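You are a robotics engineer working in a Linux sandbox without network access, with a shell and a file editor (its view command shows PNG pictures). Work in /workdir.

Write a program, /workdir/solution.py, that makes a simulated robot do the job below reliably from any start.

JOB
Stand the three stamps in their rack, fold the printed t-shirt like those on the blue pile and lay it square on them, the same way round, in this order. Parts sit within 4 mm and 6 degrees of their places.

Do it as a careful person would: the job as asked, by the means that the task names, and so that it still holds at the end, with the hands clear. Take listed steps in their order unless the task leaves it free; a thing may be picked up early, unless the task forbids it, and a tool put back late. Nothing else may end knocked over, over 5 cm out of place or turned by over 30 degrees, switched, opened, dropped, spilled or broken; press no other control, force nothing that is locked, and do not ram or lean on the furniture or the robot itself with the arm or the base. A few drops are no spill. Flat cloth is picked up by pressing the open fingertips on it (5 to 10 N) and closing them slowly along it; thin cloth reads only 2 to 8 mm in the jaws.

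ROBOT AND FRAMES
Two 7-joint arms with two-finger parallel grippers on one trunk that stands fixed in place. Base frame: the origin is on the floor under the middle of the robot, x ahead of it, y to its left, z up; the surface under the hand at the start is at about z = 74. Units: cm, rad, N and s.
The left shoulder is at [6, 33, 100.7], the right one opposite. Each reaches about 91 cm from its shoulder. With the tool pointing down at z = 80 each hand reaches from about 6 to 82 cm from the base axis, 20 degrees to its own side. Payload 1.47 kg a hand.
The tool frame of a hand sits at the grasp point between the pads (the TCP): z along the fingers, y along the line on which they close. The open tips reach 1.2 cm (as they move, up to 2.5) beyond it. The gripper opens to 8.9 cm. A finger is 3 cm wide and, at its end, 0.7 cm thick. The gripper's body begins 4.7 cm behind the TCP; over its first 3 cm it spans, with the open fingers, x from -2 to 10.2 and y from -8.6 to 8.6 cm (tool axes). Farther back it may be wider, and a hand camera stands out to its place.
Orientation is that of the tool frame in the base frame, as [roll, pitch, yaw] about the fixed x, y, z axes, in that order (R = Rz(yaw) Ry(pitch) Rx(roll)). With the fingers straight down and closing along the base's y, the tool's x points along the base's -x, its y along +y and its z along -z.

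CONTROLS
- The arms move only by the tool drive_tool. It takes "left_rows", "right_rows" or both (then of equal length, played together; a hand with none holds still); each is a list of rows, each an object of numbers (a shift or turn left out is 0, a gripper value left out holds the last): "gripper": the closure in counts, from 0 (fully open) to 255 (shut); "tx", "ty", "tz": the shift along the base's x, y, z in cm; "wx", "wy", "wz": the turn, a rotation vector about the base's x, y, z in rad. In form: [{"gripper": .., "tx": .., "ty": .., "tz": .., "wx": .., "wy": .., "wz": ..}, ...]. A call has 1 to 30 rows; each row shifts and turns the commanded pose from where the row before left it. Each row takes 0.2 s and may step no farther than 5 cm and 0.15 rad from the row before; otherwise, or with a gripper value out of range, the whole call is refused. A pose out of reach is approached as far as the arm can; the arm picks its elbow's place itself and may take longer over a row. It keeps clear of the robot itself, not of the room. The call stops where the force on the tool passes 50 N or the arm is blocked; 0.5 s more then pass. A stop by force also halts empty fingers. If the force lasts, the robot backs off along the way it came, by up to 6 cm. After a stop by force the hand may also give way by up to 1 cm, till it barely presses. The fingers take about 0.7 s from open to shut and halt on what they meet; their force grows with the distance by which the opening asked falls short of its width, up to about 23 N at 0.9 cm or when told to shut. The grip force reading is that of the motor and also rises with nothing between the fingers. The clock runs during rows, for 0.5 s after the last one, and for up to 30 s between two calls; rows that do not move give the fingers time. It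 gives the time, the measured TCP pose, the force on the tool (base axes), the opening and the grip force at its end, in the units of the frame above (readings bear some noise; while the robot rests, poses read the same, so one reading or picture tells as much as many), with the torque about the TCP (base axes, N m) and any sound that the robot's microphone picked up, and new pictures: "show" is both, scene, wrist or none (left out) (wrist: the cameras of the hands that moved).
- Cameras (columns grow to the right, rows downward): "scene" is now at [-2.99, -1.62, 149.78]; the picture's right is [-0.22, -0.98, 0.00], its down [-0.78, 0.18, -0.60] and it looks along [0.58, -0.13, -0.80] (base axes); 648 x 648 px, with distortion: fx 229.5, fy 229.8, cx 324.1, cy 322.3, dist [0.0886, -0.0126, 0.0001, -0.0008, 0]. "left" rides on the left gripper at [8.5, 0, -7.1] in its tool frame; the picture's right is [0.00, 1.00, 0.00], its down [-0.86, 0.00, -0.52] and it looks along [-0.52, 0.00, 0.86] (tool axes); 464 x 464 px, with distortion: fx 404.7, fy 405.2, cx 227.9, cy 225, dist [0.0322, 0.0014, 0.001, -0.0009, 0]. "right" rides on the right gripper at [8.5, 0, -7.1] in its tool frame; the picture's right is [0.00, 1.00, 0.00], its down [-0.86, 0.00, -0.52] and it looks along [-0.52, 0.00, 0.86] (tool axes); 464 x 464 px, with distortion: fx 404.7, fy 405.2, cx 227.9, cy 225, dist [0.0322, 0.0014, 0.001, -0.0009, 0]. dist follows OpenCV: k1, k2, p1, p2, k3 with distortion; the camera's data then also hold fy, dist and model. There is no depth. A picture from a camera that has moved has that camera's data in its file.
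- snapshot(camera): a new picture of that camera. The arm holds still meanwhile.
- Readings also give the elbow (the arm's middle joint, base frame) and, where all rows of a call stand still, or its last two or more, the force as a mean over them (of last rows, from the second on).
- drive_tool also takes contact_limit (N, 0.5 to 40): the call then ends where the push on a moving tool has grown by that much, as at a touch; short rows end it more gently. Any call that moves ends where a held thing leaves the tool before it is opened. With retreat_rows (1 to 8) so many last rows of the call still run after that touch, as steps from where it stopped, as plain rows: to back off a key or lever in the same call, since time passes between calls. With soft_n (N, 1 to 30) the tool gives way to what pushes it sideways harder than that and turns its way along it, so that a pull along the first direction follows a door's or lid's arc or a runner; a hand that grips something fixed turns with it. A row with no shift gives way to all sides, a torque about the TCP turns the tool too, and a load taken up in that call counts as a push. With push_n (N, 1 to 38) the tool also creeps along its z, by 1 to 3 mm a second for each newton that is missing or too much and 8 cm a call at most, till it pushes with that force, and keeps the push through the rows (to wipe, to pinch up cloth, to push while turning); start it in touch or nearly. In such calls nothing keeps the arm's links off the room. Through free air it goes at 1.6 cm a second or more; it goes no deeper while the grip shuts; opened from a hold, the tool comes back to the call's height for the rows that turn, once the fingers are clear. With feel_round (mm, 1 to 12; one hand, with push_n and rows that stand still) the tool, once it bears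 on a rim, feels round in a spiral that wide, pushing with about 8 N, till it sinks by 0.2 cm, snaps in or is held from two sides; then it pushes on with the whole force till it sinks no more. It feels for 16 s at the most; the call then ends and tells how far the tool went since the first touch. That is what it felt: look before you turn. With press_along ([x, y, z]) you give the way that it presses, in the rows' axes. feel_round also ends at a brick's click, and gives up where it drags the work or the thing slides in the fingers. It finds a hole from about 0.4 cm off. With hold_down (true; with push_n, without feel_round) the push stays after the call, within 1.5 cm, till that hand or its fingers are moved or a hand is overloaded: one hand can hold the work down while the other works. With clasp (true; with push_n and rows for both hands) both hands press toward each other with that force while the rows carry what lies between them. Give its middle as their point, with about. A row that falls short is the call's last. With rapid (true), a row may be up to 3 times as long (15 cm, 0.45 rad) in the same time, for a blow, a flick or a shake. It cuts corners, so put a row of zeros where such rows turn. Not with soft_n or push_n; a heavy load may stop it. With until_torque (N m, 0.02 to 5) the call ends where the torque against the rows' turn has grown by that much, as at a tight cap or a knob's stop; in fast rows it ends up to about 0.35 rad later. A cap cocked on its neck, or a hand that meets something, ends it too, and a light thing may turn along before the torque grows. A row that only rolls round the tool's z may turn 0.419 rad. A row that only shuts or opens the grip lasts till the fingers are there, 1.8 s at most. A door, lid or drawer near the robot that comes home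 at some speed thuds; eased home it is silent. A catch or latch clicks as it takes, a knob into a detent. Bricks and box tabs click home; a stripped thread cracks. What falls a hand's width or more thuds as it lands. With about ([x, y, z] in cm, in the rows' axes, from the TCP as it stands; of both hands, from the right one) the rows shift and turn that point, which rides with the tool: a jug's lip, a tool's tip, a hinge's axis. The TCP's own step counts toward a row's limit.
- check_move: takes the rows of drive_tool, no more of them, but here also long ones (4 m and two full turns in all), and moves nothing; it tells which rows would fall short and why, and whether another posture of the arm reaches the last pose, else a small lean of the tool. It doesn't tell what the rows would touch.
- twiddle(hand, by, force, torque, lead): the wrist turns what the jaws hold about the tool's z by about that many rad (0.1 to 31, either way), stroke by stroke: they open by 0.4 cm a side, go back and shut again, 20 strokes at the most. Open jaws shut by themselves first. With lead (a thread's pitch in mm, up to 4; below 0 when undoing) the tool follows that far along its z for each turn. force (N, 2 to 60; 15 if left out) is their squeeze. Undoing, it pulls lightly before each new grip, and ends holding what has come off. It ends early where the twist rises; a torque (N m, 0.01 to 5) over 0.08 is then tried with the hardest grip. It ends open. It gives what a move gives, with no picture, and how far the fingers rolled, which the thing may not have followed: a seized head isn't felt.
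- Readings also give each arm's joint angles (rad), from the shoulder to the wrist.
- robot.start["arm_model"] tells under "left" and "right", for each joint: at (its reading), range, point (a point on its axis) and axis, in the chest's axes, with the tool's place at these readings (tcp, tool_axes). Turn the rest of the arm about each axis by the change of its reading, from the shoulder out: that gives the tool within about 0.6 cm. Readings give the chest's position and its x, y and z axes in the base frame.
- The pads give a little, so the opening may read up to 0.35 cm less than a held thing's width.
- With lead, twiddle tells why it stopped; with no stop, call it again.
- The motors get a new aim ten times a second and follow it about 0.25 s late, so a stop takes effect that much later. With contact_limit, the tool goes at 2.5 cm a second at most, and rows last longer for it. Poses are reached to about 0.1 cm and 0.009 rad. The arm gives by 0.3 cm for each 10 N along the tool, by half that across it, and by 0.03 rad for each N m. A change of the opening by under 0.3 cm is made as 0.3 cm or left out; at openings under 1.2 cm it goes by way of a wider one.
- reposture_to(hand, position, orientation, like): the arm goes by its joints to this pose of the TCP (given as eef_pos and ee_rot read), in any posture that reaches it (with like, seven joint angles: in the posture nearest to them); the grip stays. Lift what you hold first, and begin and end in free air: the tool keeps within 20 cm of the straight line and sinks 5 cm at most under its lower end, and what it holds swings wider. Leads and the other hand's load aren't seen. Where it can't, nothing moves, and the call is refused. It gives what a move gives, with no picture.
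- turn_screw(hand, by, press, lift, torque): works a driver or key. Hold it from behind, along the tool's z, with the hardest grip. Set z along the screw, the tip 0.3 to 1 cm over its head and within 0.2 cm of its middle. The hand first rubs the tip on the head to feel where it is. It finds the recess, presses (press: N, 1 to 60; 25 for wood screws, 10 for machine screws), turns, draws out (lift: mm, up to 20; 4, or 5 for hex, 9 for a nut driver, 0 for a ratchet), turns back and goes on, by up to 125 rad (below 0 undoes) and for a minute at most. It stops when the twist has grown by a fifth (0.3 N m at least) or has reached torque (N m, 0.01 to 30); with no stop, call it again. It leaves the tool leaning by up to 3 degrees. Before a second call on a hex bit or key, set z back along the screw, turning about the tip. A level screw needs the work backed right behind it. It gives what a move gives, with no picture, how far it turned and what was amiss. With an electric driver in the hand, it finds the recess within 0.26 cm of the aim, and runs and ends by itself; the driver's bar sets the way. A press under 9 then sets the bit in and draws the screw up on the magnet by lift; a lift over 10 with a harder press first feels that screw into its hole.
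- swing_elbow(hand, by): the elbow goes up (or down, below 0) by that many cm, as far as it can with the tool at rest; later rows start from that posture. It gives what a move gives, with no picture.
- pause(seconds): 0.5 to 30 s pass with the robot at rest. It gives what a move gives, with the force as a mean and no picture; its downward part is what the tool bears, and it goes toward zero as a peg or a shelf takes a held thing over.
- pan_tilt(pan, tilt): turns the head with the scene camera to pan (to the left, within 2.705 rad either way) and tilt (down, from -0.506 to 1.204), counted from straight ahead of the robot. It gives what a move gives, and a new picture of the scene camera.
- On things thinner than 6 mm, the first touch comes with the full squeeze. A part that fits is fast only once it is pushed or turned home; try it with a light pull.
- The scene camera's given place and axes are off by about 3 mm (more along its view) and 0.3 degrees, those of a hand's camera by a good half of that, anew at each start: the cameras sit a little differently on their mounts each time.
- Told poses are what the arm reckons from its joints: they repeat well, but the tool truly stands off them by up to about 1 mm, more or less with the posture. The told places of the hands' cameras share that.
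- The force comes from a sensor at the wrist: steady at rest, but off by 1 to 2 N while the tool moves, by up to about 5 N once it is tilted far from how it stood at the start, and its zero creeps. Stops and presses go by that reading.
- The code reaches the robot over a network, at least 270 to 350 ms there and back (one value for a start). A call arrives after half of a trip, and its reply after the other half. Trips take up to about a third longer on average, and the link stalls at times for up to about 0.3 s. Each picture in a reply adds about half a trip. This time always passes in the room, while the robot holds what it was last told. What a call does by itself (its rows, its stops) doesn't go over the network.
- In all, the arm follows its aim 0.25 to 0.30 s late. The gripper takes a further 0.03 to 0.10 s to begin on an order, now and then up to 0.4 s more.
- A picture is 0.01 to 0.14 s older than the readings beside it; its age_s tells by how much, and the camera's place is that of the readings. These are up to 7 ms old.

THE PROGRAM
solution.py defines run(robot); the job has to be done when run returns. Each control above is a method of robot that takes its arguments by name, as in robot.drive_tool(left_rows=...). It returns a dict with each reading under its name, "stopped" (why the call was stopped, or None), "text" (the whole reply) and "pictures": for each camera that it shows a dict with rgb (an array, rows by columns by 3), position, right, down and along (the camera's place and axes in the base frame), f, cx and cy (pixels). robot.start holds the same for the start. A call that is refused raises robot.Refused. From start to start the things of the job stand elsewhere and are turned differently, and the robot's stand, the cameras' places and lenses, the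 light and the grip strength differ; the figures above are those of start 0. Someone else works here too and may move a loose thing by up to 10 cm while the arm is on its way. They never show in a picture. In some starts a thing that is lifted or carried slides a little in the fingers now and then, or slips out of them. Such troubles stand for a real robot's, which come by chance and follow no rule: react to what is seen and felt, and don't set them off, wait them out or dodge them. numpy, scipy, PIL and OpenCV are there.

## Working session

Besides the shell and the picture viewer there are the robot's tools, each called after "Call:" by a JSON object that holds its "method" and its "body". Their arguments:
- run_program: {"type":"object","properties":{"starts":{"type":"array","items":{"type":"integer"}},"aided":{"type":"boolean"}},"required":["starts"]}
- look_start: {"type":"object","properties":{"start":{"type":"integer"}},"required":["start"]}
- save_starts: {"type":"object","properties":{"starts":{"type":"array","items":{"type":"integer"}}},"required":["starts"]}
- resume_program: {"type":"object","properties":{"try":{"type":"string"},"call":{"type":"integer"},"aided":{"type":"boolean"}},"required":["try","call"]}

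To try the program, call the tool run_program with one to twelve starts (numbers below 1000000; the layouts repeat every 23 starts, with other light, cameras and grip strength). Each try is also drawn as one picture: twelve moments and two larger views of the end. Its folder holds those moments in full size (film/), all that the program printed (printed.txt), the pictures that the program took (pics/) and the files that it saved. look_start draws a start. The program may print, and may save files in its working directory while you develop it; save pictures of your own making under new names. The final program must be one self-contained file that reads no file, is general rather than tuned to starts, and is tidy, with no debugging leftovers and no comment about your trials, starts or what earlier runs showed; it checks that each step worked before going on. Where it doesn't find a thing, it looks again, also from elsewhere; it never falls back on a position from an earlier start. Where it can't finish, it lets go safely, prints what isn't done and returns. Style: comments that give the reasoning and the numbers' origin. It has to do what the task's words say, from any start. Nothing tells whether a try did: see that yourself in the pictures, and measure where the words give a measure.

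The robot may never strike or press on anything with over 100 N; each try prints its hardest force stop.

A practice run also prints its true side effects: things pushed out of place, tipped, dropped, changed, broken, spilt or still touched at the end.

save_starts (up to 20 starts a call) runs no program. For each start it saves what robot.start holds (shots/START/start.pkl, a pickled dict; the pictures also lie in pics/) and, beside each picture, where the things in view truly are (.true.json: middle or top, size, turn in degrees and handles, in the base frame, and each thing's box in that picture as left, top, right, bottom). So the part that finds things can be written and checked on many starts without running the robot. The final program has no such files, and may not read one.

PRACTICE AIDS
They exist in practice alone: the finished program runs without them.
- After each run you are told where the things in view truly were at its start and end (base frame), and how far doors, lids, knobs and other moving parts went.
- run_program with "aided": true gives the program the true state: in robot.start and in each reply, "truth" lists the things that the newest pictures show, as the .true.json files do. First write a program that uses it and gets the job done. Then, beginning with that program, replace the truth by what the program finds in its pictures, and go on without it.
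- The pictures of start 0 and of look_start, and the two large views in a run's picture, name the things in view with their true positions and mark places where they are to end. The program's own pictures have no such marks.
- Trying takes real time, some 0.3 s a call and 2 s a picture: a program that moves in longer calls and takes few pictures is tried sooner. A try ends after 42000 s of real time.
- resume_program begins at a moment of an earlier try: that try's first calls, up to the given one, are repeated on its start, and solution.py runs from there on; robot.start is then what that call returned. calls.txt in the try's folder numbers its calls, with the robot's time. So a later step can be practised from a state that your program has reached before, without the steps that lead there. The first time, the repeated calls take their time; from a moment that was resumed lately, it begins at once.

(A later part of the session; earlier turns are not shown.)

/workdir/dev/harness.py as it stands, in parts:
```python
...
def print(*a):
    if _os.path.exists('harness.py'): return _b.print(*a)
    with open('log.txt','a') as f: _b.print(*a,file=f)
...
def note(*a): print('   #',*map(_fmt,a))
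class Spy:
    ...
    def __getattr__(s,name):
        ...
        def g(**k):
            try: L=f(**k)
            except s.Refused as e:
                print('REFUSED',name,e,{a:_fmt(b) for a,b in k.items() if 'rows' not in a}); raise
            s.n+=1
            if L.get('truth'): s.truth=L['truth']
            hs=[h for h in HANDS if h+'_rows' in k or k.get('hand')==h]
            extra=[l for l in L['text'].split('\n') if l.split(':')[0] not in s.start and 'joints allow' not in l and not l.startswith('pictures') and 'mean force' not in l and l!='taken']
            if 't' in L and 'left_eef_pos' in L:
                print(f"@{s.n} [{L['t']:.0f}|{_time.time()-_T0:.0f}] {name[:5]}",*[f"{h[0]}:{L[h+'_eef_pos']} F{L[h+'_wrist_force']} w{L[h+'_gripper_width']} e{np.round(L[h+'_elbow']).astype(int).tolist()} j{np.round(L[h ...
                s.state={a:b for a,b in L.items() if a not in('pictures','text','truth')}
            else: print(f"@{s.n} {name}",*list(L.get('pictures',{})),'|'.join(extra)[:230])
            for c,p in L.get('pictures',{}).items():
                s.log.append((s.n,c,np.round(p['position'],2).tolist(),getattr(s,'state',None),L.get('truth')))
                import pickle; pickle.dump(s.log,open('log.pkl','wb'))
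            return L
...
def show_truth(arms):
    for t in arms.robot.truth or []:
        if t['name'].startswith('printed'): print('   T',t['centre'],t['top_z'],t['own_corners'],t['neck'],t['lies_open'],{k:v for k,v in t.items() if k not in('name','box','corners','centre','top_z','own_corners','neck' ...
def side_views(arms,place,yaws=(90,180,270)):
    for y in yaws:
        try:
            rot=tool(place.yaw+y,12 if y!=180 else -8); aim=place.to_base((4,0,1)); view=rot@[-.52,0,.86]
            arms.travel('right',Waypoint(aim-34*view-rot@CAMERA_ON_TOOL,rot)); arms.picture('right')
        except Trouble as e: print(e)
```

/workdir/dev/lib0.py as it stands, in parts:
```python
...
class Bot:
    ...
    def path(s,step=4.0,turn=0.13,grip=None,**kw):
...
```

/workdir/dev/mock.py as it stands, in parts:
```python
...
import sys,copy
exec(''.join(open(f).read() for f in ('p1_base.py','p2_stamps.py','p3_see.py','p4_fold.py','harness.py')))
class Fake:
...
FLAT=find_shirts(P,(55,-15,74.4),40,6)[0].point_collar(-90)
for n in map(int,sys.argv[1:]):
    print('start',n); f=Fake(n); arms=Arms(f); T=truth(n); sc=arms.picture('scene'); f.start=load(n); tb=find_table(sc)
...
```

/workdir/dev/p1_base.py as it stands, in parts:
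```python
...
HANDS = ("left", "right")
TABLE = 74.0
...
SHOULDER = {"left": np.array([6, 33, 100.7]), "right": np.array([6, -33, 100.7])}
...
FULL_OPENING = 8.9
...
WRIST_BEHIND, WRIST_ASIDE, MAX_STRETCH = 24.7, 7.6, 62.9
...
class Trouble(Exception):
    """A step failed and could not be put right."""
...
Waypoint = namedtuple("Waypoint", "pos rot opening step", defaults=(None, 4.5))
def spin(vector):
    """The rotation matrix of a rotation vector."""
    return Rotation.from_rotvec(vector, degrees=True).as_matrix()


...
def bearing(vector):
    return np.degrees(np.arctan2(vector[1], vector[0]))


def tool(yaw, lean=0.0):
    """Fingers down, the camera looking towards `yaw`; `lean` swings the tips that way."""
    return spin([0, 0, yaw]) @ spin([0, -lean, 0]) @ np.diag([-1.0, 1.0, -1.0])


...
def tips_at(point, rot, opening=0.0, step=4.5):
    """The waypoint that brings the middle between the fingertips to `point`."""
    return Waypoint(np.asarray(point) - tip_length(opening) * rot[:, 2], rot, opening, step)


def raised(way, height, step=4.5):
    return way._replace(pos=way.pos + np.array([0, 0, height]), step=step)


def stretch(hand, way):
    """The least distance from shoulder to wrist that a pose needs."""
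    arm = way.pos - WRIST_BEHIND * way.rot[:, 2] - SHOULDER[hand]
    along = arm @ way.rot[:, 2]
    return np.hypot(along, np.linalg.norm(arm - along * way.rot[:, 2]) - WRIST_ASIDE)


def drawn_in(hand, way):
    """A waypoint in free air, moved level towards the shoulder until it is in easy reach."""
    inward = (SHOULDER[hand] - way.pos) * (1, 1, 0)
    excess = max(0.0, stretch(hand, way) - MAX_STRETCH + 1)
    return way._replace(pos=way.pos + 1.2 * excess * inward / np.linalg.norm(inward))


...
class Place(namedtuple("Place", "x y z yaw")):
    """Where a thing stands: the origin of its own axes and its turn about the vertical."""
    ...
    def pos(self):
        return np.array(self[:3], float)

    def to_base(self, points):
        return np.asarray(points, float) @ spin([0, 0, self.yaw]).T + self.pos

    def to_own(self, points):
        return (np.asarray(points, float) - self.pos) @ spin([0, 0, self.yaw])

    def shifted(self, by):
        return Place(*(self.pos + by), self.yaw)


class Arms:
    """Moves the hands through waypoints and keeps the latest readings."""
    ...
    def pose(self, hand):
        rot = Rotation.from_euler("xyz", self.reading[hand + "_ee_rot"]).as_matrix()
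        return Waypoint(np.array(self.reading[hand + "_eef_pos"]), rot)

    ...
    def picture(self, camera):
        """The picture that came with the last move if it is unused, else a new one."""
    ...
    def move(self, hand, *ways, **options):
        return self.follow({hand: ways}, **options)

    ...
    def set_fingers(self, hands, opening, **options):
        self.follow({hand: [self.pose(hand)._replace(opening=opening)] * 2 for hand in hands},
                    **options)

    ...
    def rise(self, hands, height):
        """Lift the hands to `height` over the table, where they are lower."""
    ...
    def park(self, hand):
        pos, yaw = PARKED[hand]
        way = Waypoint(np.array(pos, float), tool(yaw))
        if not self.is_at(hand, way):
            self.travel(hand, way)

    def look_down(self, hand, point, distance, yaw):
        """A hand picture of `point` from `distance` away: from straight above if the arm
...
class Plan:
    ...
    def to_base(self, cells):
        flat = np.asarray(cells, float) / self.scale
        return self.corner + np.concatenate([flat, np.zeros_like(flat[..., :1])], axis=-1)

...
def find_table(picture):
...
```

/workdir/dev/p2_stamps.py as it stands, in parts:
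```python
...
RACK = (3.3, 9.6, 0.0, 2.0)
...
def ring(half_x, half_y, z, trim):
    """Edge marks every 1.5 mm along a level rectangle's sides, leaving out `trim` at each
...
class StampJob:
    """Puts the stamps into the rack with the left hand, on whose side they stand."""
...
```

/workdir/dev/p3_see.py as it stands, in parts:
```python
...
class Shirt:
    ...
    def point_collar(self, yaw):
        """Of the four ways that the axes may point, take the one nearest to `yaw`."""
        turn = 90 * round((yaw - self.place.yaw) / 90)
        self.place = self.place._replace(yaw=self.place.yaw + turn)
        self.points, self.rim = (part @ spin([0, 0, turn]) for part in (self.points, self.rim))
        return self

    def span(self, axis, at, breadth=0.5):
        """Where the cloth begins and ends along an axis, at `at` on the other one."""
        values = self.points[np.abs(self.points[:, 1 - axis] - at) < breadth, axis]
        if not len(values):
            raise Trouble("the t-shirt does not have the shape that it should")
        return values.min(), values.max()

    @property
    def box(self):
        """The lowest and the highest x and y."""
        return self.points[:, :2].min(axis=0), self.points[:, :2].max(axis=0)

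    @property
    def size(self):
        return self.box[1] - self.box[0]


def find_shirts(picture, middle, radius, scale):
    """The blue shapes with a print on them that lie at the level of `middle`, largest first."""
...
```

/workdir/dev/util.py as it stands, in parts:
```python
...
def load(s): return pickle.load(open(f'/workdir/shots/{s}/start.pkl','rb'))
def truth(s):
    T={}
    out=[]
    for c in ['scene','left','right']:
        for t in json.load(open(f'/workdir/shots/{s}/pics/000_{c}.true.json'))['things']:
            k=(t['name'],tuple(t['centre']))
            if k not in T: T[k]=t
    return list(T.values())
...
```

```bash
cd /workdir/dev && grep -B3 -A1 '# down' ../runs/009_start11/log.txt | cut -c1-330 | sed -n '1,12p'; cp p4_fold.py p4_old.py; cat > p4_fold.py <<'EOF'


# ----------------------------------------------------------------------------- folding

FOLDED = (11.45, 9.45)  # half the length and width of the shirts on the pile
PILE_TOP = TABLE + 4.1
REACH = 69.5  # level distance from a shoulder at which upright fingers still reach the table


def flat(points):
    """Points as complex numbers x + iy, which makes turning many of them a product."""
    points = np.asarray(points, float)
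    return points[..., 0] + 1j * points[..., 1]


def heading(yaw):
    return np.exp(1j * np.radians(yaw))


def gap_to_box(points, place, half_x, half_y):
    """The distance of complex points from a rectangle; negative inside it."""
    own = (points - flat(place)) / heading(place.yaw)
    x, y = np.abs(own.real) - half_x, np.abs(own.imag) - half_y
    return np.hypot(np.maximum(x, 0), np.maximum(y, 0)) + np.minimum(np.maximum(x, y), 0)


class ShirtJob:
    """Folds the t-shirt as it lies, print up, and lays it on the pile."""

    CLOTH = TABLE + 0.4  # top of the flat shirt
    V = {}

    def __init__(self, arms, table, rack):
        self.arms, self.table, self.rack = arms, table, rack
        self.shirt = self.pile = None

    def run(self):
        self.find_both()
        self.make_room({"left": (-19, 12, 0), "right": (3, -12, 0)}, self.side_fold_needs)
        self.fold_side(-1)
        self.fold_side(1)
        print('STRIP')  #DEV
        self.make_room({"left": (-17, 0, 0), "right": (3, 0, 0)}, self.half_fold_needs, 8.5)
        print('HALF')  #DEV
        self.fold_in_half()
        print('PACKET')  #DEV
        self.lay_on_pile()

    def find_both(self):
        for hand in HANDS:
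            self.arms.park(hand)
        shirts = find_shirts(self.arms.picture("scene"), (62, -30, self.CLOTH), 75, 2)
        self.shirt, pile = shirts[:2]
        self.shirt.point_collar(bearing(self.shirt.place.pos - self.shirt.middle))
        pile.point_collar(bearing(pile.middle - pile.place.pos))
        self.pile = self.measure(pile.place._replace(z=PILE_TOP), 42, 180).centre
        note('pile', self.pile)  #DEV
        self.shirt = self.measure(self.shirt.place, 56, -90)

    def measure(self, place, distance=56, yaw=-90):
        self.arms.park("left")
        if self.arms.opening("right") < FULL_OPENING - 0.5:
            self.arms.set_fingers(["right"], FULL_OPENING)
        aim = place.to_base((-1.5 if distance > 50 else 4, 0, 0))
        shirts = find_shirts(self.arms.look_down("right", aim, distance, yaw), aim, 42, 6)
        shirt = min(shirts, key=lambda shirt: np.linalg.norm(shirt.place.pos - place.pos))
        shirt.point_collar(place.yaw)
        note('shirt', shirt.place, shirt.area, shirt.box, shirt.whole, [shirt.span(1, x) for x in ((-25, -15, -6, 4, 12) if shirt.size[0] > 42 else (-2, 4, 10))])  #DEV
        show_truth(self.arms)  #DEV
        return shirt

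    # Sliding

    def side_fold_needs(self, at):
        """By how much the hands fall short of the side folds' pinches. `at` takes a point in
        the shirt's axes to the base frame."""
        left, right = (flat(SHOULDER[hand]) for hand in HANDS)
        lacks = [abs(at(-25 - 12j) - left) - REACH, abs(at(-25 + 7j) - left) - REACH,
                 abs(at(11 - 9.5j) - right) - REACH, abs(at(11 - self.V['gain'] + 7j) - right) - REACH + 1,
                 self.table.front + 2 - at(-27 - 12.5j).real]
        return np.maximum(lacks, 0).sum(axis=0)

    def half_fold_needs(self, at):
        lacks = [abs(at(-7 + 6.5j) - flat(SHOULDER["left"])) - REACH + 1]
        if self.V['H'] < 22:
            along = (at(1) - at(0)) / heading(self.pile.yaw)
            end = at(-7 + self.V['back'] - self.travel)
            lacks += [0.2 * (abs(np.angle(along, deg=True)) - 6), self.table.front + 6 - end.real]
        return np.maximum(lacks, 0).sum(axis=0)

    def make_room(self, spots, needs, opening=6.0):
        """Slide the shirt, pressed at `spots`, until it lies as the next folds need it."""
        for _ in range(3):
            place = self.shirt.place
            if needs(lambda point: flat(place) + point * heading(place.yaw)) < 0.6:
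                return
            reached = {hand: self.reachable_spot(hand, np.array(spot, float)) for hand, spot in spots.items()}
            goal = self.best_place(reached, needs)
            self.slide(goal, reached, opening)
            self.shirt = self.measure(goal)

    def reachable_spot(self, hand, spot):
        """The spot, or the first one from there towards the hem that the hand reaches."""
        for back in np.arange(0, 8, 0.5):
            if abs(flat(self.shirt.place.to_base(spot - (back, 0, 0)) - SHOULDER[hand])) < REACH + 0.5:
                break
        return spot - (back, 0, 0)

    PIVOT = -5.0  # the middle of the shirt's weight, along its x

    def best_place(self, spots, needs):
        start = self.shirt.place
        moves = np.array(list(product(np.arange(-14, 9.0), np.arange(-10, 22.0), np.arange(-60, 61.0, 5))))
        pivot = flat(start) + self.PIVOT * heading(start.yaw)

        def at(points, share=1.0):
            turned = np.multiply.outer(points - self.PIVOT, heading(start.yaw + share * moves[:, 2]))
            return pivot + share * flat(moves) + turned

        # The shirt may end a centimetre off, so the needs must be met with that to spare.
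        lack = np.mean([needs(lambda point: at(point) + error) for error in (1, 1j, -1, -1j)], axis=0)
        cost = 15 * lack + 0.6 * np.abs(flat(moves)) + 0.25 * np.abs(moves[:, 2])
        best = np.argsort(cost)[:4000]
        moves, cost, lack = moves[best], cost[best], lack[best]
        rim = np.unique(np.round(flat(self.shirt.rim) / 2.5), return_index=True)[1]
        hull = cv2.convexHull(self.shirt.rim[:, :2].astype(np.float32))[:, 0]
        outline = np.r_[flat(self.shirt.rim[rim]), flat(hull)]
        faults = []
        for share in np.linspace(0.2, 1, 7):
            cloth = at(outline, share)
            fault = [2 - self.gap_to_others(cloth).min(axis=0), self.table.front - 6 - cloth.real.min(axis=0)]
            for hand, spot in spots.items():
                tips = at(flat(spot), share)
                fault += [abs(tips - flat(SHOULDER[hand])) - REACH - 0.5, self.table.front + 5 - tips.real,
                          9 - self.gap_to_others(tips)]
            faults.append(np.maximum(fault, 0))
        faults = np.max(faults, axis=0)
        best = np.argmin(cost + 30 * faults.sum(axis=0))
        note('move', moves[best], lack[best], faults[:, best], list(spots.values()))  #DEV
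        origin = at(0)[best]
        return Place(origin.real, origin.imag, start.z, start.yaw + moves[best, 2])

    def gap_to_others(self, points):
        """The lower shirt of the pile may stick out by a centimetre."""
        return np.minimum(gap_to_box(points, self.rack, *RACK[:2]),
                          gap_to_box(points, self.pile, *FOLDED) - 0.5)

    def slide(self, goal, spots, opening):
        arms, start = self.arms, self.shirt.place
        pivot = np.array([self.PIVOT, 0, 0])
        places = []
        for share in np.linspace(0, 1, 7):
            yaw = start.yaw + share * (goal.yaw - start.yaw)
            middle = (1 - share) * start.to_base(pivot) + share * goal.to_base(pivot)
            places.append(Place(*(middle - spin([0, 0, yaw]) @ pivot), yaw))
        paths = {hand: [tips_at(place.to_base(spot), tool(180 + place.yaw), opening, 1.9)
                        for place in places] for hand, spot in spots.items()}
        self.come_down_on({hand: path[0] for hand, path in paths.items()})
        arms.follow({hand: [raised(way, arms.pose(hand).pos[2] - way.pos[2], way.step)
                            for way in [path[0]] * 4 + path[1:]] for hand, path in paths.items()}, push_n=4)
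        arms.rise(HANDS, 16)

    def come_down_on(self, ways):
        arms = self.arms
        for hand in ("right", "left"):
            if hand in ways:
                above = raised(ways[hand], 12)
                if hand == "left":
                    above = above._replace(pos=above.pos + (0, 7, 0))
                arms.travel(hand, drawn_in(hand, above))
        arms.follow({hand: [raised(way, 3.5), raised(way, 0.25 + 1.2 * abs(way.rot[2, 0]), step=1.2)] for hand, way in ways.items()})

    def pinch(self, ways):
        arms = self.arms
        self.come_down_on(ways)
        opening = max(way.opening for way in ways.values())
        widths = [opening] * 3 + list(np.linspace(opening, 0, int(opening / self.V['close']) + 1)[1:]) + [0]
        arms.follow({hand: [arms.pose(hand)._replace(opening=width) for width in widths] for hand in ways},
                    push_n=7, press_along=[0, 0, -1], show="wrist")

    @staticmethod
    def leaned_to_reach(hand, points, yaw):
        """The hand's orientation, leaned along its fingers' breadth as little as the points need."""
        for lean in (0, -6, 6, -12, 12, -18, 18, -24, 24):
            if all(stretch(hand, tips_at(point, tool(yaw, lean))) < MAX_STRETCH for point in points):
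                note('lean', hand, lean)  #DEV
                return tool(yaw, lean)
        raise Trouble("the t-shirt is out of reach")

    def fold_side(self, side):
        arms, shirt, V = self.arms, self.shirt, self.V
        line = -9.5 if side < 0 else 10.0
        end = V['drag'] if side < 0 else V['end']
        top = V['top']
        hem, shoulder = shirt.span(0, line)
        spots = {"left": shirt.place.to_base((hem + 2.8, line, 0)), "right": shirt.place.to_base((shoulder - 2.8, line, 0))}
        outward = spin([0, 0, shirt.place.yaw]) @ [0, side, 0]
        for spot in spots.values():
            spot[2] = self.CLOTH
        rots = {hand: self.leaned_to_reach(hand, [spot + max(end + 1.5, 0) * outward, spot, spot - 12 * outward + (0, 0, top)], shirt.place.yaw + 180)
                for hand, spot in spots.items()}

        def follow(*corners):
            arms.follow({hand: [tips_at(spots[hand] + out * outward + (0, 0, up),
                                        spin(lean * np.cross((0, 0, 1), outward)) @ rots[hand], opening, step)
                                for out, up, lean, opening, step in corners] for hand in HANDS}, show="scene")
            show_truth(arms)  #DEV
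        self.pinch({hand: tips_at(spots[hand], rots[hand], V['pinch']) for hand in HANDS})
        lean = V['lean'] if side < 0 else 0
        inward = -12 if side < 0 else -15.5
        follow((-0.5, 2, 0, 0, 1), (-3, 7, 0, 0, 2.2), (-8, top - 2.5, 0, 0, 2.5), (inward + 1, top, 0, 0, 2.5), (inward, top, 0, 0, 1),
               (end - 10, 9, lean / 4, 0, 2.2), (end - 6.5, 4.3, lean / 2, 0, 2), (end - 3, 2.3, lean, 0, 1.5), (end, 1.2, lean, 0, 1.2))
        back = np.tan(np.radians(lean))
        follow((end, 1.2, lean, 2.2, 1), (end + 1.5, 2.0, lean, 2.2, 1), (end + 1.5 + 2 * back, 5, lean, 2.2, 2))
        arms.rise(HANDS, 16)
        self.shirt = self.measure(shirt.place._replace(z=TABLE + 1.0))

    @property
    def travel(self):
        return 23 + max(0, 17 - self.V['H'])

    def fold_in_half(self):
        arms, shirt, V = self.arms, self.shirt, self.V
        fold = shirt.box[1][0] - 23.3
        edges = shirt.span(1, fold, 2)
        strip = Place(*shirt.place.to_base((fold, np.mean(edges), 0))[:2], TABLE + 0.7, shirt.place.yaw)
        half = np.ptp(edges) / 2 - V['hinset']

        def ways(frame, x, up, lean=0, opening=0.0, step=2.2):
            for lean in range(int(lean), 65, 3):
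                tilt = spin(spin([0, 0, frame.yaw]) @ [0, -lean, 0])
                both = {hand: tips_at(frame.to_base((x, side * half, up)), tilt @ tool(frame.yaw - 90 * side), opening, step)
                        for hand, side in zip(HANDS, (1, -1))}
                if all(stretch(hand, way) < MAX_STRETCH for hand, way in both.items()):
                    return both
            raise Trouble("the half fold is out of reach")

        def follow(*corners, show="both"):
            arms.follow({hand: [corner[hand] for corner in corners] for hand in HANDS}, show=show)
            show_truth(arms)  #DEV
        self.pinch(ways(strip, 0, 0, opening=V['hpinch']))
        H, back, travel, lean = V['H'], V['back'], self.travel, V['hlean']
        follow(ways(strip, 0, 2, step=1), ways(strip, 0.3 * back, 0.6 * H), ways(strip, back, H))
        if H >= 22:
            end = self.beside_pile()
            mid = Place(*(strip.to_base((back, 0, 0)) + end.to_base((travel, 0, 0))) / 2, (strip.yaw + end.yaw) / 2)
            follow(ways(mid, 0, H), ways(end, travel, H))
            H = 17
        else:
            end = Place(*strip.to_base((back - travel, 0, 0)), strip.yaw)
        follow(ways(end, travel - 1, min(H, 17.5)), ways(end, 17, min(H, 15.5)), ways(end, 9, min(H - 1, 10), lean / 2), show="scene")
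        follow(ways(end, 3, 4.5, lean), ways(end, 0, 1.8, lean, step=1.2), show="scene")
        follow(ways(end, 0, 1.8, lean, 2.8), ways(end, -1.5, 2.8, lean, 2.8, 1), ways(end, -1.5 - 3 * np.tan(np.radians(lean)), 6.5, lean, 2.8), show=None)
        arms.follow({hand: [drawn_in(hand, way._replace(pos=way.pos + (0, 6 * side, 0)))] for (hand, way), side in zip(ways(end, -4, 15, 0, 2.8, 4.5).items(), (1, -1))})
        self.shirt = self.measure(Place(*end.to_base((5, 0, 0))[:2], TABLE + 2, end.yaw), 42, 180)

    def beside_pile(self):
        """Where the half fold's crease should end: in line with the pile's, on its left."""
        options = []
        for x, y in product(np.arange(-30, 5.0), np.arange(24, 75.0)):
            end = Place(*self.pile.to_base((x, y, 0))[:2], TABLE + 0.7, self.pile.yaw)
            tilt = spin(spin([0, 0, end.yaw]) @ [0, -30, 0])
            need = max(stretch("left", tips_at(end.to_base((x, 6.5, up)), tilt @ tool(0))) for x, up in ((self.travel, self.V['H']), (0, 1)))
            outline = flat(end.to_base(ring(13, 9.5, 0, 0)[::10, 0] + (11, 0, 0)))
            fault = max(0, need - MAX_STRETCH + 1) + max(0, self.table.front + 2 - outline.real.min()) + max(0, 6 - self.gap_to_others(outline).min())
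            options.append((30 * fault + 3 * abs(x + 9.5) + 0.5 * y, end))
        note('beside', self.pile.to_own(min(options)[1].pos), min(options)[0])  #DEV
        return min(options)[1]

    def lay_on_pile(self):
        arms, shirt, pile, V = self.arms, self.shirt, self.pile, self.V
        packet = shirt.centre._replace(z=TABLE + 1.2)
        own = np.array([-0.5, V['inset'] - shirt.size[1] / 2, 0])
        spot, goal = packet.to_base(own), pile.to_base(own)
        rot = self.leaned_to_reach("right", [goal + (0, -1, 4)], pile.yaw + 180)
        first = spin([0, 0, packet.yaw - pile.yaw]) @ rot
        view = tool(bearing(pile.pos - (28, -12, 0)), 48)  #DEV
        arms.travel("left", Waypoint(np.array([26, -8, 96.]), view, FULL_OPENING))  #DEV
        self.pinch({"right": tips_at(spot, first, V['tpinch'])})
        start = pile.to_own(spot)

        def way(y, up, lean=V['tlean'], opening=0.0, step=1.5):
            x = np.interp(y, [FOLDED[1] + 3, max(start[1], FOLDED[1] + 4)], [own[0], start[0]])
            for lean in range(int(lean), -1, -5):
                way = tips_at(pile.to_base((x, y, up)), spin(spin([0, 0, pile.yaw]) @ [lean, 0, 0]) @ rot, opening, step)
                if stretch("right", way) < MAX_STRETCH:
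                    break
            return way

        def follow(*ways):
            arms.move("right", *ways, show="both")
            show_truth(arms)  #DEV
            arms.picture("left")  #DEV
        up = V['up']
        low = [way(y, -1.0) for y in (start[1] - 3, FOLDED[1] + 10) if start[1] > FOLDED[1] + 14]
        follow(tips_at(spot + (0, 0, 1.5), first, 0, 1), *low, way(FOLDED[1] + 3, up))
        follow(way(FOLDED[1] - 4, up), way(0, V['up2']))
        follow(way(own[1] + 4, V['up2']), way(own[1] + V['short'], 1.8, step=1))
        y = own[1] + V['short']
        follow(way(y, 1.8, opening=3.5), way(y - 1, 2.8, opening=3.5, step=0.7), way(y - 1 - 3 * np.tan(np.radians(V['tlean'])), 7, opening=3.5))
        self.measure(Place(*pile.to_base((-5, 0, 2)), pile.yaw), 42, 180)
EOF
python3 - <<'EOF'
s=open('p3_see.py').read()
s=s.replace('''    @property
    def size(self):''','''    @property
    def centre(self):
        """The middle of the box, with the shirt's yaw."""
        return Place(*self.place.to_base((*np.mean(self.box, axis=0), 0)), self.place.yaw)

    @property
    def size(self):''')
open('p3_see.py','w').write(s)
EOF
cat > e5.py <<'EOF'
KEY={0:43.52,1:49.49,2:37.87,3:38.39,4:41.78,5:48.23,6:40.93,7:38.34,8:38.06,9:38.92,10:43.95,11:56.43,12:44.73,13:43.8,14:43.85,15:45.48,16:40.04,17:39.12,18:36.74,19:44.02,20:47.98,21:41.05,22:38.94}
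NAMES='gain pinch close lean drag end top | H back hinset hpinch hlean | inset tpinch tlean up up2 short'.replace('|','').split()
VAR={
 0:(7,3.5,.45, 0,3,-1,14,   23,4,3,4,30,   3.5,4.5, 0,5,3,2),
 1:(0,3.5,.8,40,3,-1,14,    12,8,3,4,30,   1.2,5,45,4,2.5,1),
 8:(0,3.5,.6, 0,2,-2,14,    15,10,3,4,0,   2.5,8.5,45,5,3,1.5),
 10:(0,4.5,.6,40,2,-1,15,   23,4,4,5,45,   5,8.5,0,6,3,3),
 14:(7,3.5,.45,0,3,0,14,    23,0,3,4,0,    1.2,5,0,6,3,1.5),
 11:(5,3.5,.6,40,3,-1,13,   23,0,4,3.5,30, 3.5,4.5,30,4,2.5,1.5),
 17:(8,3.5,.45,20,3,-1,14,  18,10,3,4,30,  3.5,4.5,50,5,5,1),
 5:(8,4.0,.6, 0,4,-1.5,15,  23,4,2.5,6,45, 2.5,8.5,0,4,4,2.5),
 16:(0,3.0,.45,40,3,-1,14,  9,6,3,4,30,    1.2,5,55,7,3,1),
 21:(3,3.5,1.1,20,3,-1,14,  15,8,4,6,45,   5,5,0,5,3,2),
 13:(3,4.0,.6,0,3,-.5,14,   23,0,4,8,30,   2.0,7,30,3,2,1.5),
 2:(7,3.5,.45,30,3,-1,14,   12,8,4,5,0,    4,7,50,6,3,1.5),
}
def set_variant(start):
    n=min(KEY,key=lambda k:abs(KEY[k]-start['left_eef_pos'][0])); ShirtJob.V=dict(zip(NAMES,VAR.get(n,VAR[0])))
def run(robot):
    robot=Spy(robot)
    arms=Arms(robot)
    set_variant(robot.start)
    for h in HANDS: arms.park(h)
    arms.reading=robot.pan_tilt(pan=-0.15,tilt=0.93)
    table=find_table(arms.picture('scene')); note('table',table)
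    sj=StampJob(arms,table)
    try: sj.run()
    except Trouble as e: print('TROUBLE',e)
    print('SHIRT')
    j=ShirtJob(arms,table,sj.rack)
    try: j.run()
    except Exception as e:
        import traceback; print(traceback.format_exc())
    side_views(arms,j.pile.shifted([-4,0,0]),(70,290))
EOF
python3 - <<'EOF'
s=open('mock.py').read()
s=s.replace("'harness.py')))","'harness.py','e5.py')))")
a=s.index("for n in map")
s=s[:a]+'''def shape(stage):
    s=copy.copy(FLAT); p=s.points
    if stage>=1: p=p[p[:,1]>-9.2]
    if stage>=2: p=p[p[:,1]<9.4]
    if stage>=3: p=p[p[:,0]>-6.3]
    s.points=p; s.rim=p[np.array([len(x) for x in cKDTree(p).query_ball_point(p,0.18)])<5]; return s
SH=[shape(k) for k in range(4)]
for n in map(int,sys.argv[1:]):
    print('start',n); f=Fake(n); set_variant(f.start); arms=Arms(f); T=truth(n); sc=arms.picture('scene'); f.start=load(n); tb=find_table(sc)
    t=[t for t in T if t['name']=='stamp rack'][0]; c=[t for t in T if t['name'].startswith('printed')][0]['centre']
    j=ShirtJob(arms,tb,Place(*t['centre'][:2],74,t['yaw']))
    j.pile=[s for s in find_shirts(sc,(60,-40,77.5),70,2) if s.middle[1]<c[1]-25][0].point_collar(0).centre
    stage=[0]
    def measure(place,*a,**k):
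        caller=sys._getframe(1).f_code.co_name
        if caller.startswith('fold'):
            stage[0]+=1
            if stage[0]==1: place=Place(*place.to_base((0,-4.5,0)),place.yaw)
        s=copy.copy(SH[stage[0]]); s.place=place; return s
    j.measure=measure; j.shirt=measure(Place(c[0]+4.6,c[1],74.4,0)); j.find_both=lambda:None
    try: j.run()
    except Trouble as e: print('TROUBLE',e)
'''
open('mock.py','w').write(s)
EOF
time python3 mock.py 0 1 8 10 14 11 17 5 16 21 13 2 2>&1 | grep -v -E "lean (left|right) 0|STRIP|HALF|PACKET" | cut -c1-150
```

```text
   # slid 0.0
   # pocket [-0.19, -0.19, 0.0] 0.63
@16 [42|43] drive l:[78.39, 15.73, 79.78] F[-0.4, -0.2, 3.6] w2.01 e[33, 34, 113] j[-0.1, 1.0, 0.5, 1.3, -0.4, 0.6, -0.3] left 
   # down -0.03 [-1.0, 1.0, 0.0]
@17 [45|47] drive l:[78.44, 15.77, 86.06] F[-0.4, 0.2, -0.4] w2.01 e[32, 34, 115] j[-0.2, 0.9, 0.6, 1.2, -0.4, 0.7, -0.3] left 
   # slid 0.0
   # pocket [-0.34, -0.1, 0.0] 0.66
@18 [52|55] drive l:[78.33, 15.95, 79.78] F[-0.3, 0.0, 0.3] w2.01 e[33, 34, 113] j[-0.1, 1.0, 0.5, 1.3, -0.4, 0.6, -0.3] left stopped in row 24 (left hand): the force on the tool changed by as much as was asked; the commanded pose now lies on the row's line, as far along as the tool got
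   # down -0.03 [1.0, 1.0, 0.0]
@19 [55|57] drive l:[78.23, 15.9, 91.68] F[-0.5, 0.9, -1.0] w3.4 e[31, 34, 117] j[-0.1, 0.8, 0.5, 1.2, -0.3, 0.9, -0.3] 
--
   # slid 0.0
start 0
   # move [0.0, 1.0, -10.0] 0.0 [0.0, 0.0, 0.0, 0.0, 0.0, 0.0, 0.0, 0.0] [[-19.0, 12.0, 0.0], [3.0, -12.0, 0.0]]
   # lean right -12.0
   !! left [ 37.8 -29.3  86.8] 63.3 53
   # lean right -6.0
   !! right [ 76.6 -15.9  86.8] 63.5 24
   # move [-3.0, 3.0, 0.0] 0.0 [0.0, 0.0, 0.0, 0.0, 0.0, 0.0, 0.0, 0.0] [[-17.0, 0.0, 0.0], [3.0, 0.0, 0.0]]
   # beside [-10.0, 41.0, -2.8] 22.0
   !! left [26. -8. 96.] 23.1 -177
   !! left [26. -8. 96.] 23.1 -177
   !! left [26. -8. 96.] 23.1 -177
start 1
   # move [-2.0, 0.0, 0.0] 0.02 [0.0, 0.0, 0.0, 0.0, 0.0, 0.0, 0.0, 0.0] [[-19.0, 12.0, 0.0], [3.0, -12.0, 0.0]]
   !! left [ 32.9 -22.9  80.4] 64.8 64
   !! left [ 32.9 -23.9  79.7] 67.7 65
   !! left [ 32.9 -25.   79.1] 70.6 65
   !! left [ 32.9 -26.   78.5] 73.6 66
   !! left [ 32.9 -27.   78.2] 74.5 66
   !! left [ 32.9 -28.   77.8] 75.5 66
   !! left [ 32.9 -29.   77.4] 76.4 67
   !! left [ 32.9 -29.   77.4] 76.4 67
   !! left [ 32.9 -29.8  77.8] 77.1 67
   !! left [ 32.9 -30.5  78.2] 77.8 67
   !! left [ 32.9 -31.4  79.7] 78.6 67
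   !! left [ 32.9 -32.2  81.2] 79.5 68
   !! left [ 32.9 -32.2  83.7] 79.7 68
   !! left [ 32.9 -32.2  86.2] 79.9 68
   !! left [ 31.5 -28.8  86.8] 76.3 68
   !! left [ 30.1 -25.4  87.5] 72.7 68
   !! left [ 28.7 -21.9  88.1] 69.2 68
   !! left [ 27.2 -18.5  88.7] 65.7 68
   # move [4.0, 0.0, 0.0] 0.02 [0.0, 0.0, 0.0, 0.0, 0.0, 0.0, 0.0, 0.0] [[-17.0, 0.0, 0.0], [3.0, 0.0, 0.0]]
   !! left [26. -8. 96.] 23.0 -177
   !! left [26. -8. 96.] 23.0 -177
   !! left [26. -8. 96.] 23.0 -177
start 8
   # move [-1.0, 2.0, 0.0] 0.06 [0.0, 0.0, 0.0, 0.0, 0.0, 0.0, 0.0, 0.0] [[-19.0, 12.0, 0.0], [3.0, -12.0, 0.0]]
   !! left [26. -8. 96.] 23.1 177
   !! left [26. -8. 96.] 23.1 177
   !! left [26. -8. 96.] 23.1 177
start 10
   # move [-2.0, 5.0, -60.0] 0.0 [0.0, 0.0, 0.0, 0.0, 0.0, 0.0, 0.0, 0.0] [[-19.0, 12.0, 0.0], [3.0, -12.0, 0.0]]
   !! right [ 48.4 -13.3  88.9] 41.2 175
   !! right [ 48.4 -13.3  88.9] 41.2 175
   !! right [ 48.4 -13.3  88.9] 41.2 175
   !! right [ 48.4 -13.3  86.1] 40.4 175
   !! right [ 48.4 -13.3  83.2] 39.8 175
   !! right [ 48.4 -13.3  80.4] 39.4 175
   !! right [ 48.4 -13.3  79.3] 39.3 175
   !! right [ 48.4 -13.3  78.2] 39.2 175
   !! right [ 48.4 -13.3  77.2] 39.2 175
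   !! right [ 48.4 -13.3  77.2] 39.2 175
   !! right [ 48.4 -13.3  77.2] 39.2 175
   !! right [ 48.4 -13.3  77.2] 39.2 175
   !! right [ 48.4 -13.3  77.2] 39.2 175
   !! right [ 48.4 -13.3  77.2] 39.2 175
   !! right [ 48.4 -13.3  77.2] 39.2 175
   !! right [ 48.4 -13.3  77.2] 39.2 175
   !! right [ 48.4 -13.3  77.2] 39.2 175
   !! right [ 48.4 -13.3  77.2] 39.2 175
   !! right [ 48.4 -13.3  77.2] 39.2 175
   !! right [ 48.4 -13.3  77.2] 39.2 175
   !! right [ 48.4 -13.3  77.2] 39.2 175
   !! right [ 48.4 -13.3  78.1] 39.2 175
   !! right [ 48.4 -13.3  79.1] 39.3 175
   !! right [ 48.5 -13.5  81.1] 39.5 175
   !! right [ 48.6 -13.6  83. ] 39.8 174
   !! right [ 48.7 -13.8  85. ] 40.2 174
   !! right [ 48.8 -14.   87. ] 40.7 174
   !! right [ 48.9 -14.1  88.9] 41.3 174
   !! right [ 49.  -14.3  90.9] 42.0 173
   !! right [ 49.2 -14.7  92.7] 42.7 173
   !! right [ 49.5 -15.2  94.6] 43.3 172
   !! right [ 49.7 -15.6  96.4] 44.1 172
   !! right [ 50.  -16.   98.2] 44.9 171
   !! right [ 50.2 -16.4 100.1] 45.7 171
   # beside [-9.0, 27.0, -2.8] 15.0
   !! right [ 51.1 -17.9 100.1] 45.2 162
   !! left [26. -8. 96.] 23.0 -179
   !! left [26. -8. 96.] 23.0 -179
   !! left [26. -8. 96.] 23.0 -179
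start 14
   # move [-5.0, 9.0, -60.0] 2.14 [0.0, 0.0, 0.0, 0.0, 0.0, 0.0, 0.0, 0.0] [[-21.0, 12.0, 0.0], [0.5, -12.0, 0.0]]
   # move [-2.0, 8.0, -15.0] 0.0 [0.0, 0.0, 0.0, 0.0, 0.0, 0.0, 0.0, 0.0] [[-21.0, 12.0, 0.0], [3.0, -12.0, 0.0]]
   # move [-6.0, 1.0, 0.0] 0.0 [0.0, 0.0, 0.0, 0.0, 0.0, 0.0, 0.0, 0.0] [[-17.0, 0.0, 0.0], [3.0, 0.0, 0.0]]
   !! right [ 45.9 -13.   89.1] 39.3 -168
   !! right [ 45.9 -13.   89.1] 39.3 -168
   !! right [ 45.9 -13.   89.1] 39.3 -168
   !! right [ 45.9 -13.   86.2] 38.4 -168
   !! right [ 45.9 -13.   83.4] 37.8 -168
   !! right [ 45.9 -13.   80.6] 37.3 -168
   !! right [ 45.9 -13.   79.5] 37.2 -168
   !! right [ 45.9 -13.   78.4] 37.1 -168
   !! right [ 45.9 -13.   77.3] 37.0 -168
   !! right [ 45.9 -13.   77.3] 37.0 -168
   !! right [ 45.9 -13.   77.3] 37.0 -168
   !! right [ 45.9 -13.   77.3] 37.0 -168
   !! right [ 45.9 -13.   77.3] 37.0 -168
   !! right [ 45.9 -13.   77.3] 37.0 -168
   !! right [ 45.9 -13.   77.3] 37.0 -168
   !! right [ 45.9 -13.   77.3] 37.0 -168
   !! right [ 45.9 -13.   77.3] 37.0 -168
   !! right [ 45.9 -13.   77.3] 37.0 -168
   !! right [ 45.9 -13.   77.3] 37.0 -168
   !! right [ 45.9 -13.   77.3] 37.0 -168
   !! right [ 45.9 -13.   77.3] 37.0 -168
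   !! right [ 45.9 -13.   78.2] 37.1 -168
   !! right [ 45.9 -13.   79.1] 37.2 -168
   !! right [ 45.9 -13.   81.1] 37.4 -168
   !! right [ 45.9 -13.   83. ] 37.7 -168
   !! right [ 45.9 -13.   85. ] 38.1 -168
   !! right [ 45.9 -13.   87. ] 38.6 -168
   !! right [ 45.9 -13.   88.9] 39.2 -168
   !! right [ 45.9 -13.   90.9] 39.9 -168
   !! right [ 45.9 -13.   92.7] 40.7 -168
   !! right [ 45.9 -12.9  94.6] 41.7 -168
   !! right [ 45.9 -12.9  96.4] 42.6 -168
   !! right [ 45.8 -12.8  98.2] 43.7 -168
   !! right [ 45.8 -12.8 100.1] 44.7 -168
   # beside [-6.0, 50.0, -2.8] 35.5
   !! right [ 47.7 -13.7 100.1] 45.3 -177
   !! right [ 49.5 -14.7 100.1] 45.8 175
   !! right [ 51.4 -15.6 100.1] 46.4 166
   !! left [26. -8. 96.] 23.0 -178
   !! left [26. -8. 96.] 23.0 -178
   !! left [26. -8. 96.] 23.0 -178
start 11
   # move [-6.0, 8.0, -60.0] 4.38 [0.0, 0.0, 0.0, 0.0, 0.0, 0.0, 0.0, 0.0] [[-21.0, 12.0, 0.0], [0.5, -12.0, 0.0]]
   # move [-1.0, 9.0, -15.0] 0.53 [0.0, 0.0, 0.0, 0.0, 0.0, 0.0, 0.0, 0.0] [[-21.0, 12.0, 0.0], [3.0, -12.0, 0.0]]
   # move [-4.0, 3.0, 0.0] 0.0 [0.0, 0.0, 0.0, 0.0, 0.0, 0.0, 0.0, 0.0] [[-17.0, 0.0, 0.0], [3.0, 0.0, 0.0]]
   !! right [ 48.9 -10.8  89.1] 42.7 -168
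   !! right [ 48.9 -10.8  89.1] 42.7 -168
   !! right [ 48.9 -10.8  89.1] 42.7 -168
   !! right [ 48.9 -10.8  86.2] 42.0 -168
   !! right [ 48.9 -10.8  83.4] 41.4 -168
   !! right [ 48.9 -10.8  80.6] 40.9 -168
   !! right [ 48.9 -10.8  79.5] 40.8 -168
   !! right [ 48.9 -10.8  78.4] 40.8 -168
   !! right [ 48.9 -10.8  77.3] 40.7 -168
   !! right [ 48.9 -10.8  77.3] 40.7 -168
   !! right [ 48.9 -10.8  77.3] 40.7 -168
   !! right [ 48.9 -10.8  77.3] 40.7 -168
   !! right [ 48.9 -10.8  77.3] 40.7 -168
   !! right [ 48.9 -10.8  77.3] 40.7 -168
   !! right [ 48.9 -10.8  77.3] 40.7 -168
   !! right [ 48.9 -10.8  77.3] 40.7 -168
   !! right [ 48.9 -10.8  77.3] 40.7 -168
   !! right [ 48.9 -10.8  77.3] 40.7 -168
   !! right [ 48.9 -10.8  78.2] 40.8 -168
   !! right [ 48.9 -10.8  79.1] 40.8 -168
   !! right [ 48.9 -10.8  81.1] 41.0 -168
   !! right [ 48.9 -10.8  83. ] 41.3 -168
   !! right [ 48.9 -10.8  85. ] 41.7 -168
   !! right [ 48.9 -10.8  87. ] 42.1 -168
   !! right [ 48.9 -10.8  88.9] 42.7 -168
   !! right [ 48.9 -10.8  90.9] 43.3 -168
   !! right [ 48.9 -10.7  92.7] 44.1 -168
   !! right [ 48.8 -10.7  94.6] 45.0 -167
   !! right [ 48.8 -10.6  96.4] 45.9 -167
   !! right [ 48.8 -10.6  98.2] 46.9 -167
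   !! right [ 48.8 -10.5 100.1] 47.9 -167
   # beside [-20.0, 63.0, -2.8] 63.13
   !! right [ 51.  -10.6 100.1] 49.1 -174
   !! right [ 53.2 -10.7 100.1] 50.3 179
   !! right [ 55.3 -10.8 100.1] 51.4 172
   !! right [ 57.5 -10.9 100. ] 52.5 165
   # lean right -12.0
   !! left [26. -8. 96.] 23.4 -170
   !! left [26. -8. 96.] 23.4 -170
   !! left [26. -8. 96.] 23.4 -170
start 17
   # move [-6.0, -1.0, 10.0] 3.05 [0.0, 0.0, 0.0, 0.0, 0.0, 0.0, 0.0, 0.0] [[-19.0, 12.0, 0.0], [3.0, -12.0, 0.0]]
   # move [0.0, 0.0, 0.0] 3.05 [0.0, 0.0, 0.0, 0.0, 0.0, 0.0, 0.0, 0.0] [[-19.0, 12.0, 0.0], [3.0, -12.0, 0.0]]
   # move [0.0, 0.0, 0.0] 3.05 [0.0, 0.0, 0.0, 0.0, 0.0, 0.0, 0.0, 0.0] [[-19.0, 12.0, 0.0], [3.0, -12.0, 0.0]]
   # lean left -6.0
   # lean right -12.0
   !! left [ 40.5 -23.4  79.6] 64.6 69
   !! left [ 40.7 -24.6  78.9] 67.2 69
   !! left [ 40.9 -25.6  78.6] 68.2 69
   !! left [ 41.1 -26.6  78.2] 69.1 70
   !! left [ 41.3 -27.6  77.8] 70.1 70
   !! left [ 41.3 -27.6  77.8] 70.1 70
   !! left [ 41.4 -28.3  78.2] 70.8 70
   !! left [ 41.5 -29.1  78.6] 71.5 70
   !! left [ 41.6 -29.4  80.1] 72.0 70
   !! left [ 41.6 -29.8  81.6] 72.4 70
   !! left [ 41.6 -29.8  84.1] 72.7 70
   !! left [ 41.6 -29.8  86.6] 73.0 70
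   !! left [ 39.9 -26.7  87.5] 69.7 70
   !! left [ 38.2 -23.7  88.3] 66.4 70
   # lean right -12.0
   !! left [26. -8. 96.] 23.5 -167
   !! left [26. -8. 96.] 23.5 -167
   !! left [26. -8. 96.] 23.5 -167
start 5
   # move [-6.0, 0.0, 10.0] 3.2 [0.0, 0.0, 0.0, 0.0, 0.0, 0.0, 0.0, 0.0] [[-19.0, 12.0, 0.0], [3.0, -12.0, 0.0]]
   # move [0.0, 0.0, 0.0] 3.2 [0.0, 0.0, 0.0, 0.0, 0.0, 0.0, 0.0, 0.0] [[-19.0, 12.0, 0.0], [3.0, -12.0, 0.0]]
   # move [0.0, 0.0, 0.0] 3.2 [0.0, 0.0, 0.0, 0.0, 0.0, 0.0, 0.0, 0.0] [[-19.0, 12.0, 0.0], [3.0, -12.0, 0.0]]
   # lean left -6.0
   # lean right -12.0
   !! left [ 41.6 -28.3  86.8] 63.2 70
   # lean right -12.0
   # beside [-10.0, 33.0, -2.8] 18.0
   !! left [26. -8. 96.] 23.7 -165
   !! left [26. -8. 96.] 23.7 -165
   !! left [26. -8. 96.] 23.7 -165
start 16
   # move [-1.0, 2.0, -60.0] 0.0 [0.0, 0.0, 0.0, 0.0, 0.0, 0.0, 0.0, 0.0] [[-19.0, 12.0, 0.0], [3.0, -12.0, 0.0]]
   # move [8.0, 7.0, 60.0] 5.2 [0.0, 0.0, 0.0, 0.0, 0.0, 0.0, 0.0, 0.0] [[-17.0, 0.0, 0.0], [3.0, 0.0, 0.0]]
   # move [2.0, 0.0, 20.0] 0.45 [0.0, 0.0, 0.0, 0.0, 0.0, 0.03, 0.0, 0.0] [[-17.0, 0.0, 0.0], [3.0, 0.0, 0.0]]
   !! left [ 43.7 -14.1  84.1] 51.1 161
   !! left [ 42.2 -14.7  83.1] 50.4 163
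   !! left [ 40.7 -15.2  82.2] 49.9 164
   !! left [ 39.1 -15.8  81.3] 49.6 166
   !! left [ 38.4 -16.1  80.6] 49.6 167
   !! left [ 37.7 -16.3  79.9] 49.6 167
   !! left [ 37.  -16.6  79.3] 49.6 168
   !! left [ 36.3 -16.8  78.6] 49.6 169
   !! left [ 36.3 -16.8  78.6] 49.6 169
   !! left [ 35.6 -17.1  79.1] 49.6 169
   !! left [ 34.9 -17.3  79.6] 49.6 170
   !! left [ 34.1 -17.6  81.4] 49.7 171
   !! left [ 33.3 -17.9  83.3] 49.9 172
   !! left [ 33.4 -16.4  85.5] 48.8 171
   !! left [ 33.5 -14.8  87.7] 48.0 170
   !! left [ 33.6 -13.3  89.9] 47.7 169
   !! left [ 33.7 -11.8  92.1] 47.8 168
   !! left [26. -8. 96.] 23.0 178
   !! left [26. -8. 96.] 23.0 178
   !! left [26. -8. 96.] 23.0 178
start 21
   # move [-4.0, 7.0, 10.0] 0.27 [0.0, 0.0, 0.0, 0.0, 0.0, 0.0, 0.0, 0.0] [[-19.0, 12.0, 0.0], [3.0, -12.0, 0.0]]
   # lean left -6.0
   # lean right -6.0
   !! left [ 37.5 -25.4  79.6] 65.1 72
   !! left [ 37.7 -26.6  78.9] 67.8 72
   !! left [ 37.9 -27.6  78.6] 68.7 72
   !! left [ 38.1 -28.6  78.2] 69.7 72
   !! left [ 38.3 -29.6  77.8] 70.6 73
   !! left [ 38.3 -29.6  77.8] 70.6 73
   !! left [ 38.4 -30.3  78.2] 71.4 73
   !! left [ 38.5 -31.1  78.6] 72.1 73
   !! left [ 38.6 -31.4  80.1] 72.6 73
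   !! left [ 38.6 -31.8  81.6] 73.0 73
   !! left [ 38.6 -31.8  84.1] 73.3 73
   !! left [ 38.6 -31.8  86.6] 73.6 73
   !! left [ 37.  -28.5  87.5] 70.1 73
   !! left [ 35.3 -25.2  88.3] 66.7 73
   !! left [ 33.7 -21.9  89.2] 63.2 73
   # lean right -6.0
   # move [3.0, 0.0, 0.0] 0.0 [0.0, 0.0, 0.0, 0.0, 0.0, 0.0, 0.0, 0.0] [[-17.0, 0.0, 0.0], [3.0, 0.0, 0.0]]
   !! left [ 33.9 -16.5  82.9] 46.0 161
   !! left [26. -8. 96.] 23.0 -178
   !! left [26. -8. 96.] 23.0 -178
   !! left [26. -8. 96.] 23.0 -178
start 13
   # move [0.0, 5.0, -50.0] 0.08 [0.0, 0.0, 0.0, 0.0, 0.0, 0.0, 0.0, 0.0] [[-19.0, 12.0, 0.0], [3.0, -12.0, 0.0]]
   # move [-7.0, 7.0, 0.0] 0.0 [0.0, 0.0, 0.0, 0.0, 0.0, 0.0, 0.0, 0.0] [[-17.0, 0.0, 0.0], [3.0, 0.0, 0.0]]
   # beside [4.0, 41.0, -2.8] 163.13
   !! left [ 54.9 -17.3  99.8] 62.9 162
   !! left [ 54.7 -17.4  97.8] 62.7 162
   !! left [ 54.5 -17.4  95.9] 62.6 162
   !! left [ 54.4 -17.5  94. ] 62.6 162
   !! left [ 53.  -18.2  93.5] 62.6 163
   !! left [ 51.7 -18.8  93.1] 62.7 165
   !! left [ 50.3 -19.5  92.6] 62.7 166
   !! left [ 48.8 -20.2  91.5] 61.9 167
   !! left [ 47.3 -21.   90.4] 61.2 169
   !! left [ 45.8 -21.7  89.2] 60.7 170
   !! left [ 44.3 -22.4  88.1] 60.2 171
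   !! left [ 42.8 -23.2  87. ] 59.9 173
   !! left [ 41.3 -23.9  85.6] 59.6 174
   !! left [ 39.8 -24.6  84.1] 59.5 176
   !! left [ 38.4 -25.3  82.7] 59.6 177
   !! left [ 36.9 -26.   81.3] 59.9 178
   !! left [ 36.2 -26.4  80.6] 60.0 179
   !! left [ 35.5 -26.7  79.9] 60.1 180
   !! left [ 34.9 -27.   79.3] 60.2 -180
   !! left [ 34.2 -27.4  78.6] 60.4 -179
   !! left [ 34.2 -27.3  78.6] 60.4 -179
   !! left [ 33.5 -27.7  79.1] 60.5 -178
   !! left [ 32.9 -28.   79.6] 60.7 -178
   !! left [ 32.1 -28.4  81.4] 61.0 -177
   !! left [ 31.3 -28.8  83.3] 61.3 -176
   !! left [ 31.4 -27.2  85.5] 59.5 -177
   !! left [ 31.5 -25.7  87.7] 58.0 -177
   !! left [ 31.6 -24.1  89.9] 56.9 -178
   !! left [ 31.7 -22.6  92.1] 56.0 -179
   !! left [26. -8. 96.] 23.1 176
   !! left [26. -8. 96.] 23.1 176
   !! left [26. -8. 96.] 23.1 176
start 2
   # move [-6.0, 2.0, 5.0] 2.91 [0.0, 0.0, 0.0, 0.0, 0.0, 0.0, 0.0, 0.0] [[-19.0, 12.0, 0.0], [3.0, -12.0, 0.0]]
   # move [0.0, 0.0, 0.0] 2.91 [0.0, 0.0, 0.0, 0.0, 0.0, 0.0, 0.0, 0.0] [[-19.0, 12.0, 0.0], [3.0, -12.0, 0.0]]
   # move [0.0, 0.0, 0.0] 2.91 [0.0, 0.0, 0.0, 0.0, 0.0, 0.0, 0.0, 0.0] [[-19.0, 12.0, 0.0], [3.0, -12.0, 0.0]]
   # lean left -6.0
   # lean right -12.0
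   !! left [ 39.4 -22.4  80.4] 63.7 64
   !! left [ 39.5 -23.4  79.9] 66.1 64
   !! left [ 39.6 -24.4  79.3] 68.6 65
   !! left [ 39.6 -25.4  78.8] 71.0 65
   !! left [ 39.7 -26.4  78.4] 72.0 65
   !! left [ 39.8 -27.4  78. ] 72.9 66
   !! left [ 39.9 -28.4  77.7] 73.8 66
   !! left [ 39.9 -28.4  77.6] 73.8 66
   !! left [ 40.  -29.1  78. ] 74.5 66
   !! left [ 40.  -29.9  78.4] 75.3 67
   !! left [ 40.1 -30.4  79.9] 75.9 67
   !! left [ 40.1 -31.   81.4] 76.5 67
   !! left [ 40.1 -31.   83.9] 76.7 67
   !! left [ 40.1 -31.   86.4] 77.0 67
   !! left [ 38.4 -27.7  87.2] 73.4 67
   !! left [ 36.6 -24.4  87.9] 69.8 67
   !! left [ 34.8 -21.1  88.6] 66.3 67
   # lean right -12.0
   # move [5.0, 8.0, -15.0] 1.37 [0.0, 0.0, 0.0, 0.0, 0.0, 0.0, 0.0, 0.0] [[-17.0, 0.0, 0.0], [3.0, 0.0, 0.0]]
   # move [0.0, 0.0, 0.0] 1.37 [0.0, 0.0, 0.0, 0.0, 0.0, 0.0, 0.0, 0.0] [[-17.0, 0.0, 0.0], [3.0, 0.0, 0.0]]
   # move [0.0, 0.0, 0.0] 1.37 [0.0, 0.0, 0.0, 0.0, 0.0, 0.0, 0.0, 0.0] [[-17.0, 0.0, 0.0], [3.0, 0.0, 0.0]]
   !! left [26. -8. 96.] 23.4 -169
   !! left [26. -8. 96.] 23.4 -169
   !! left [26. -8. 96.] 23.4 -169
real	0m11.716s
user	0m11.208s
sys	0m0.664s
```

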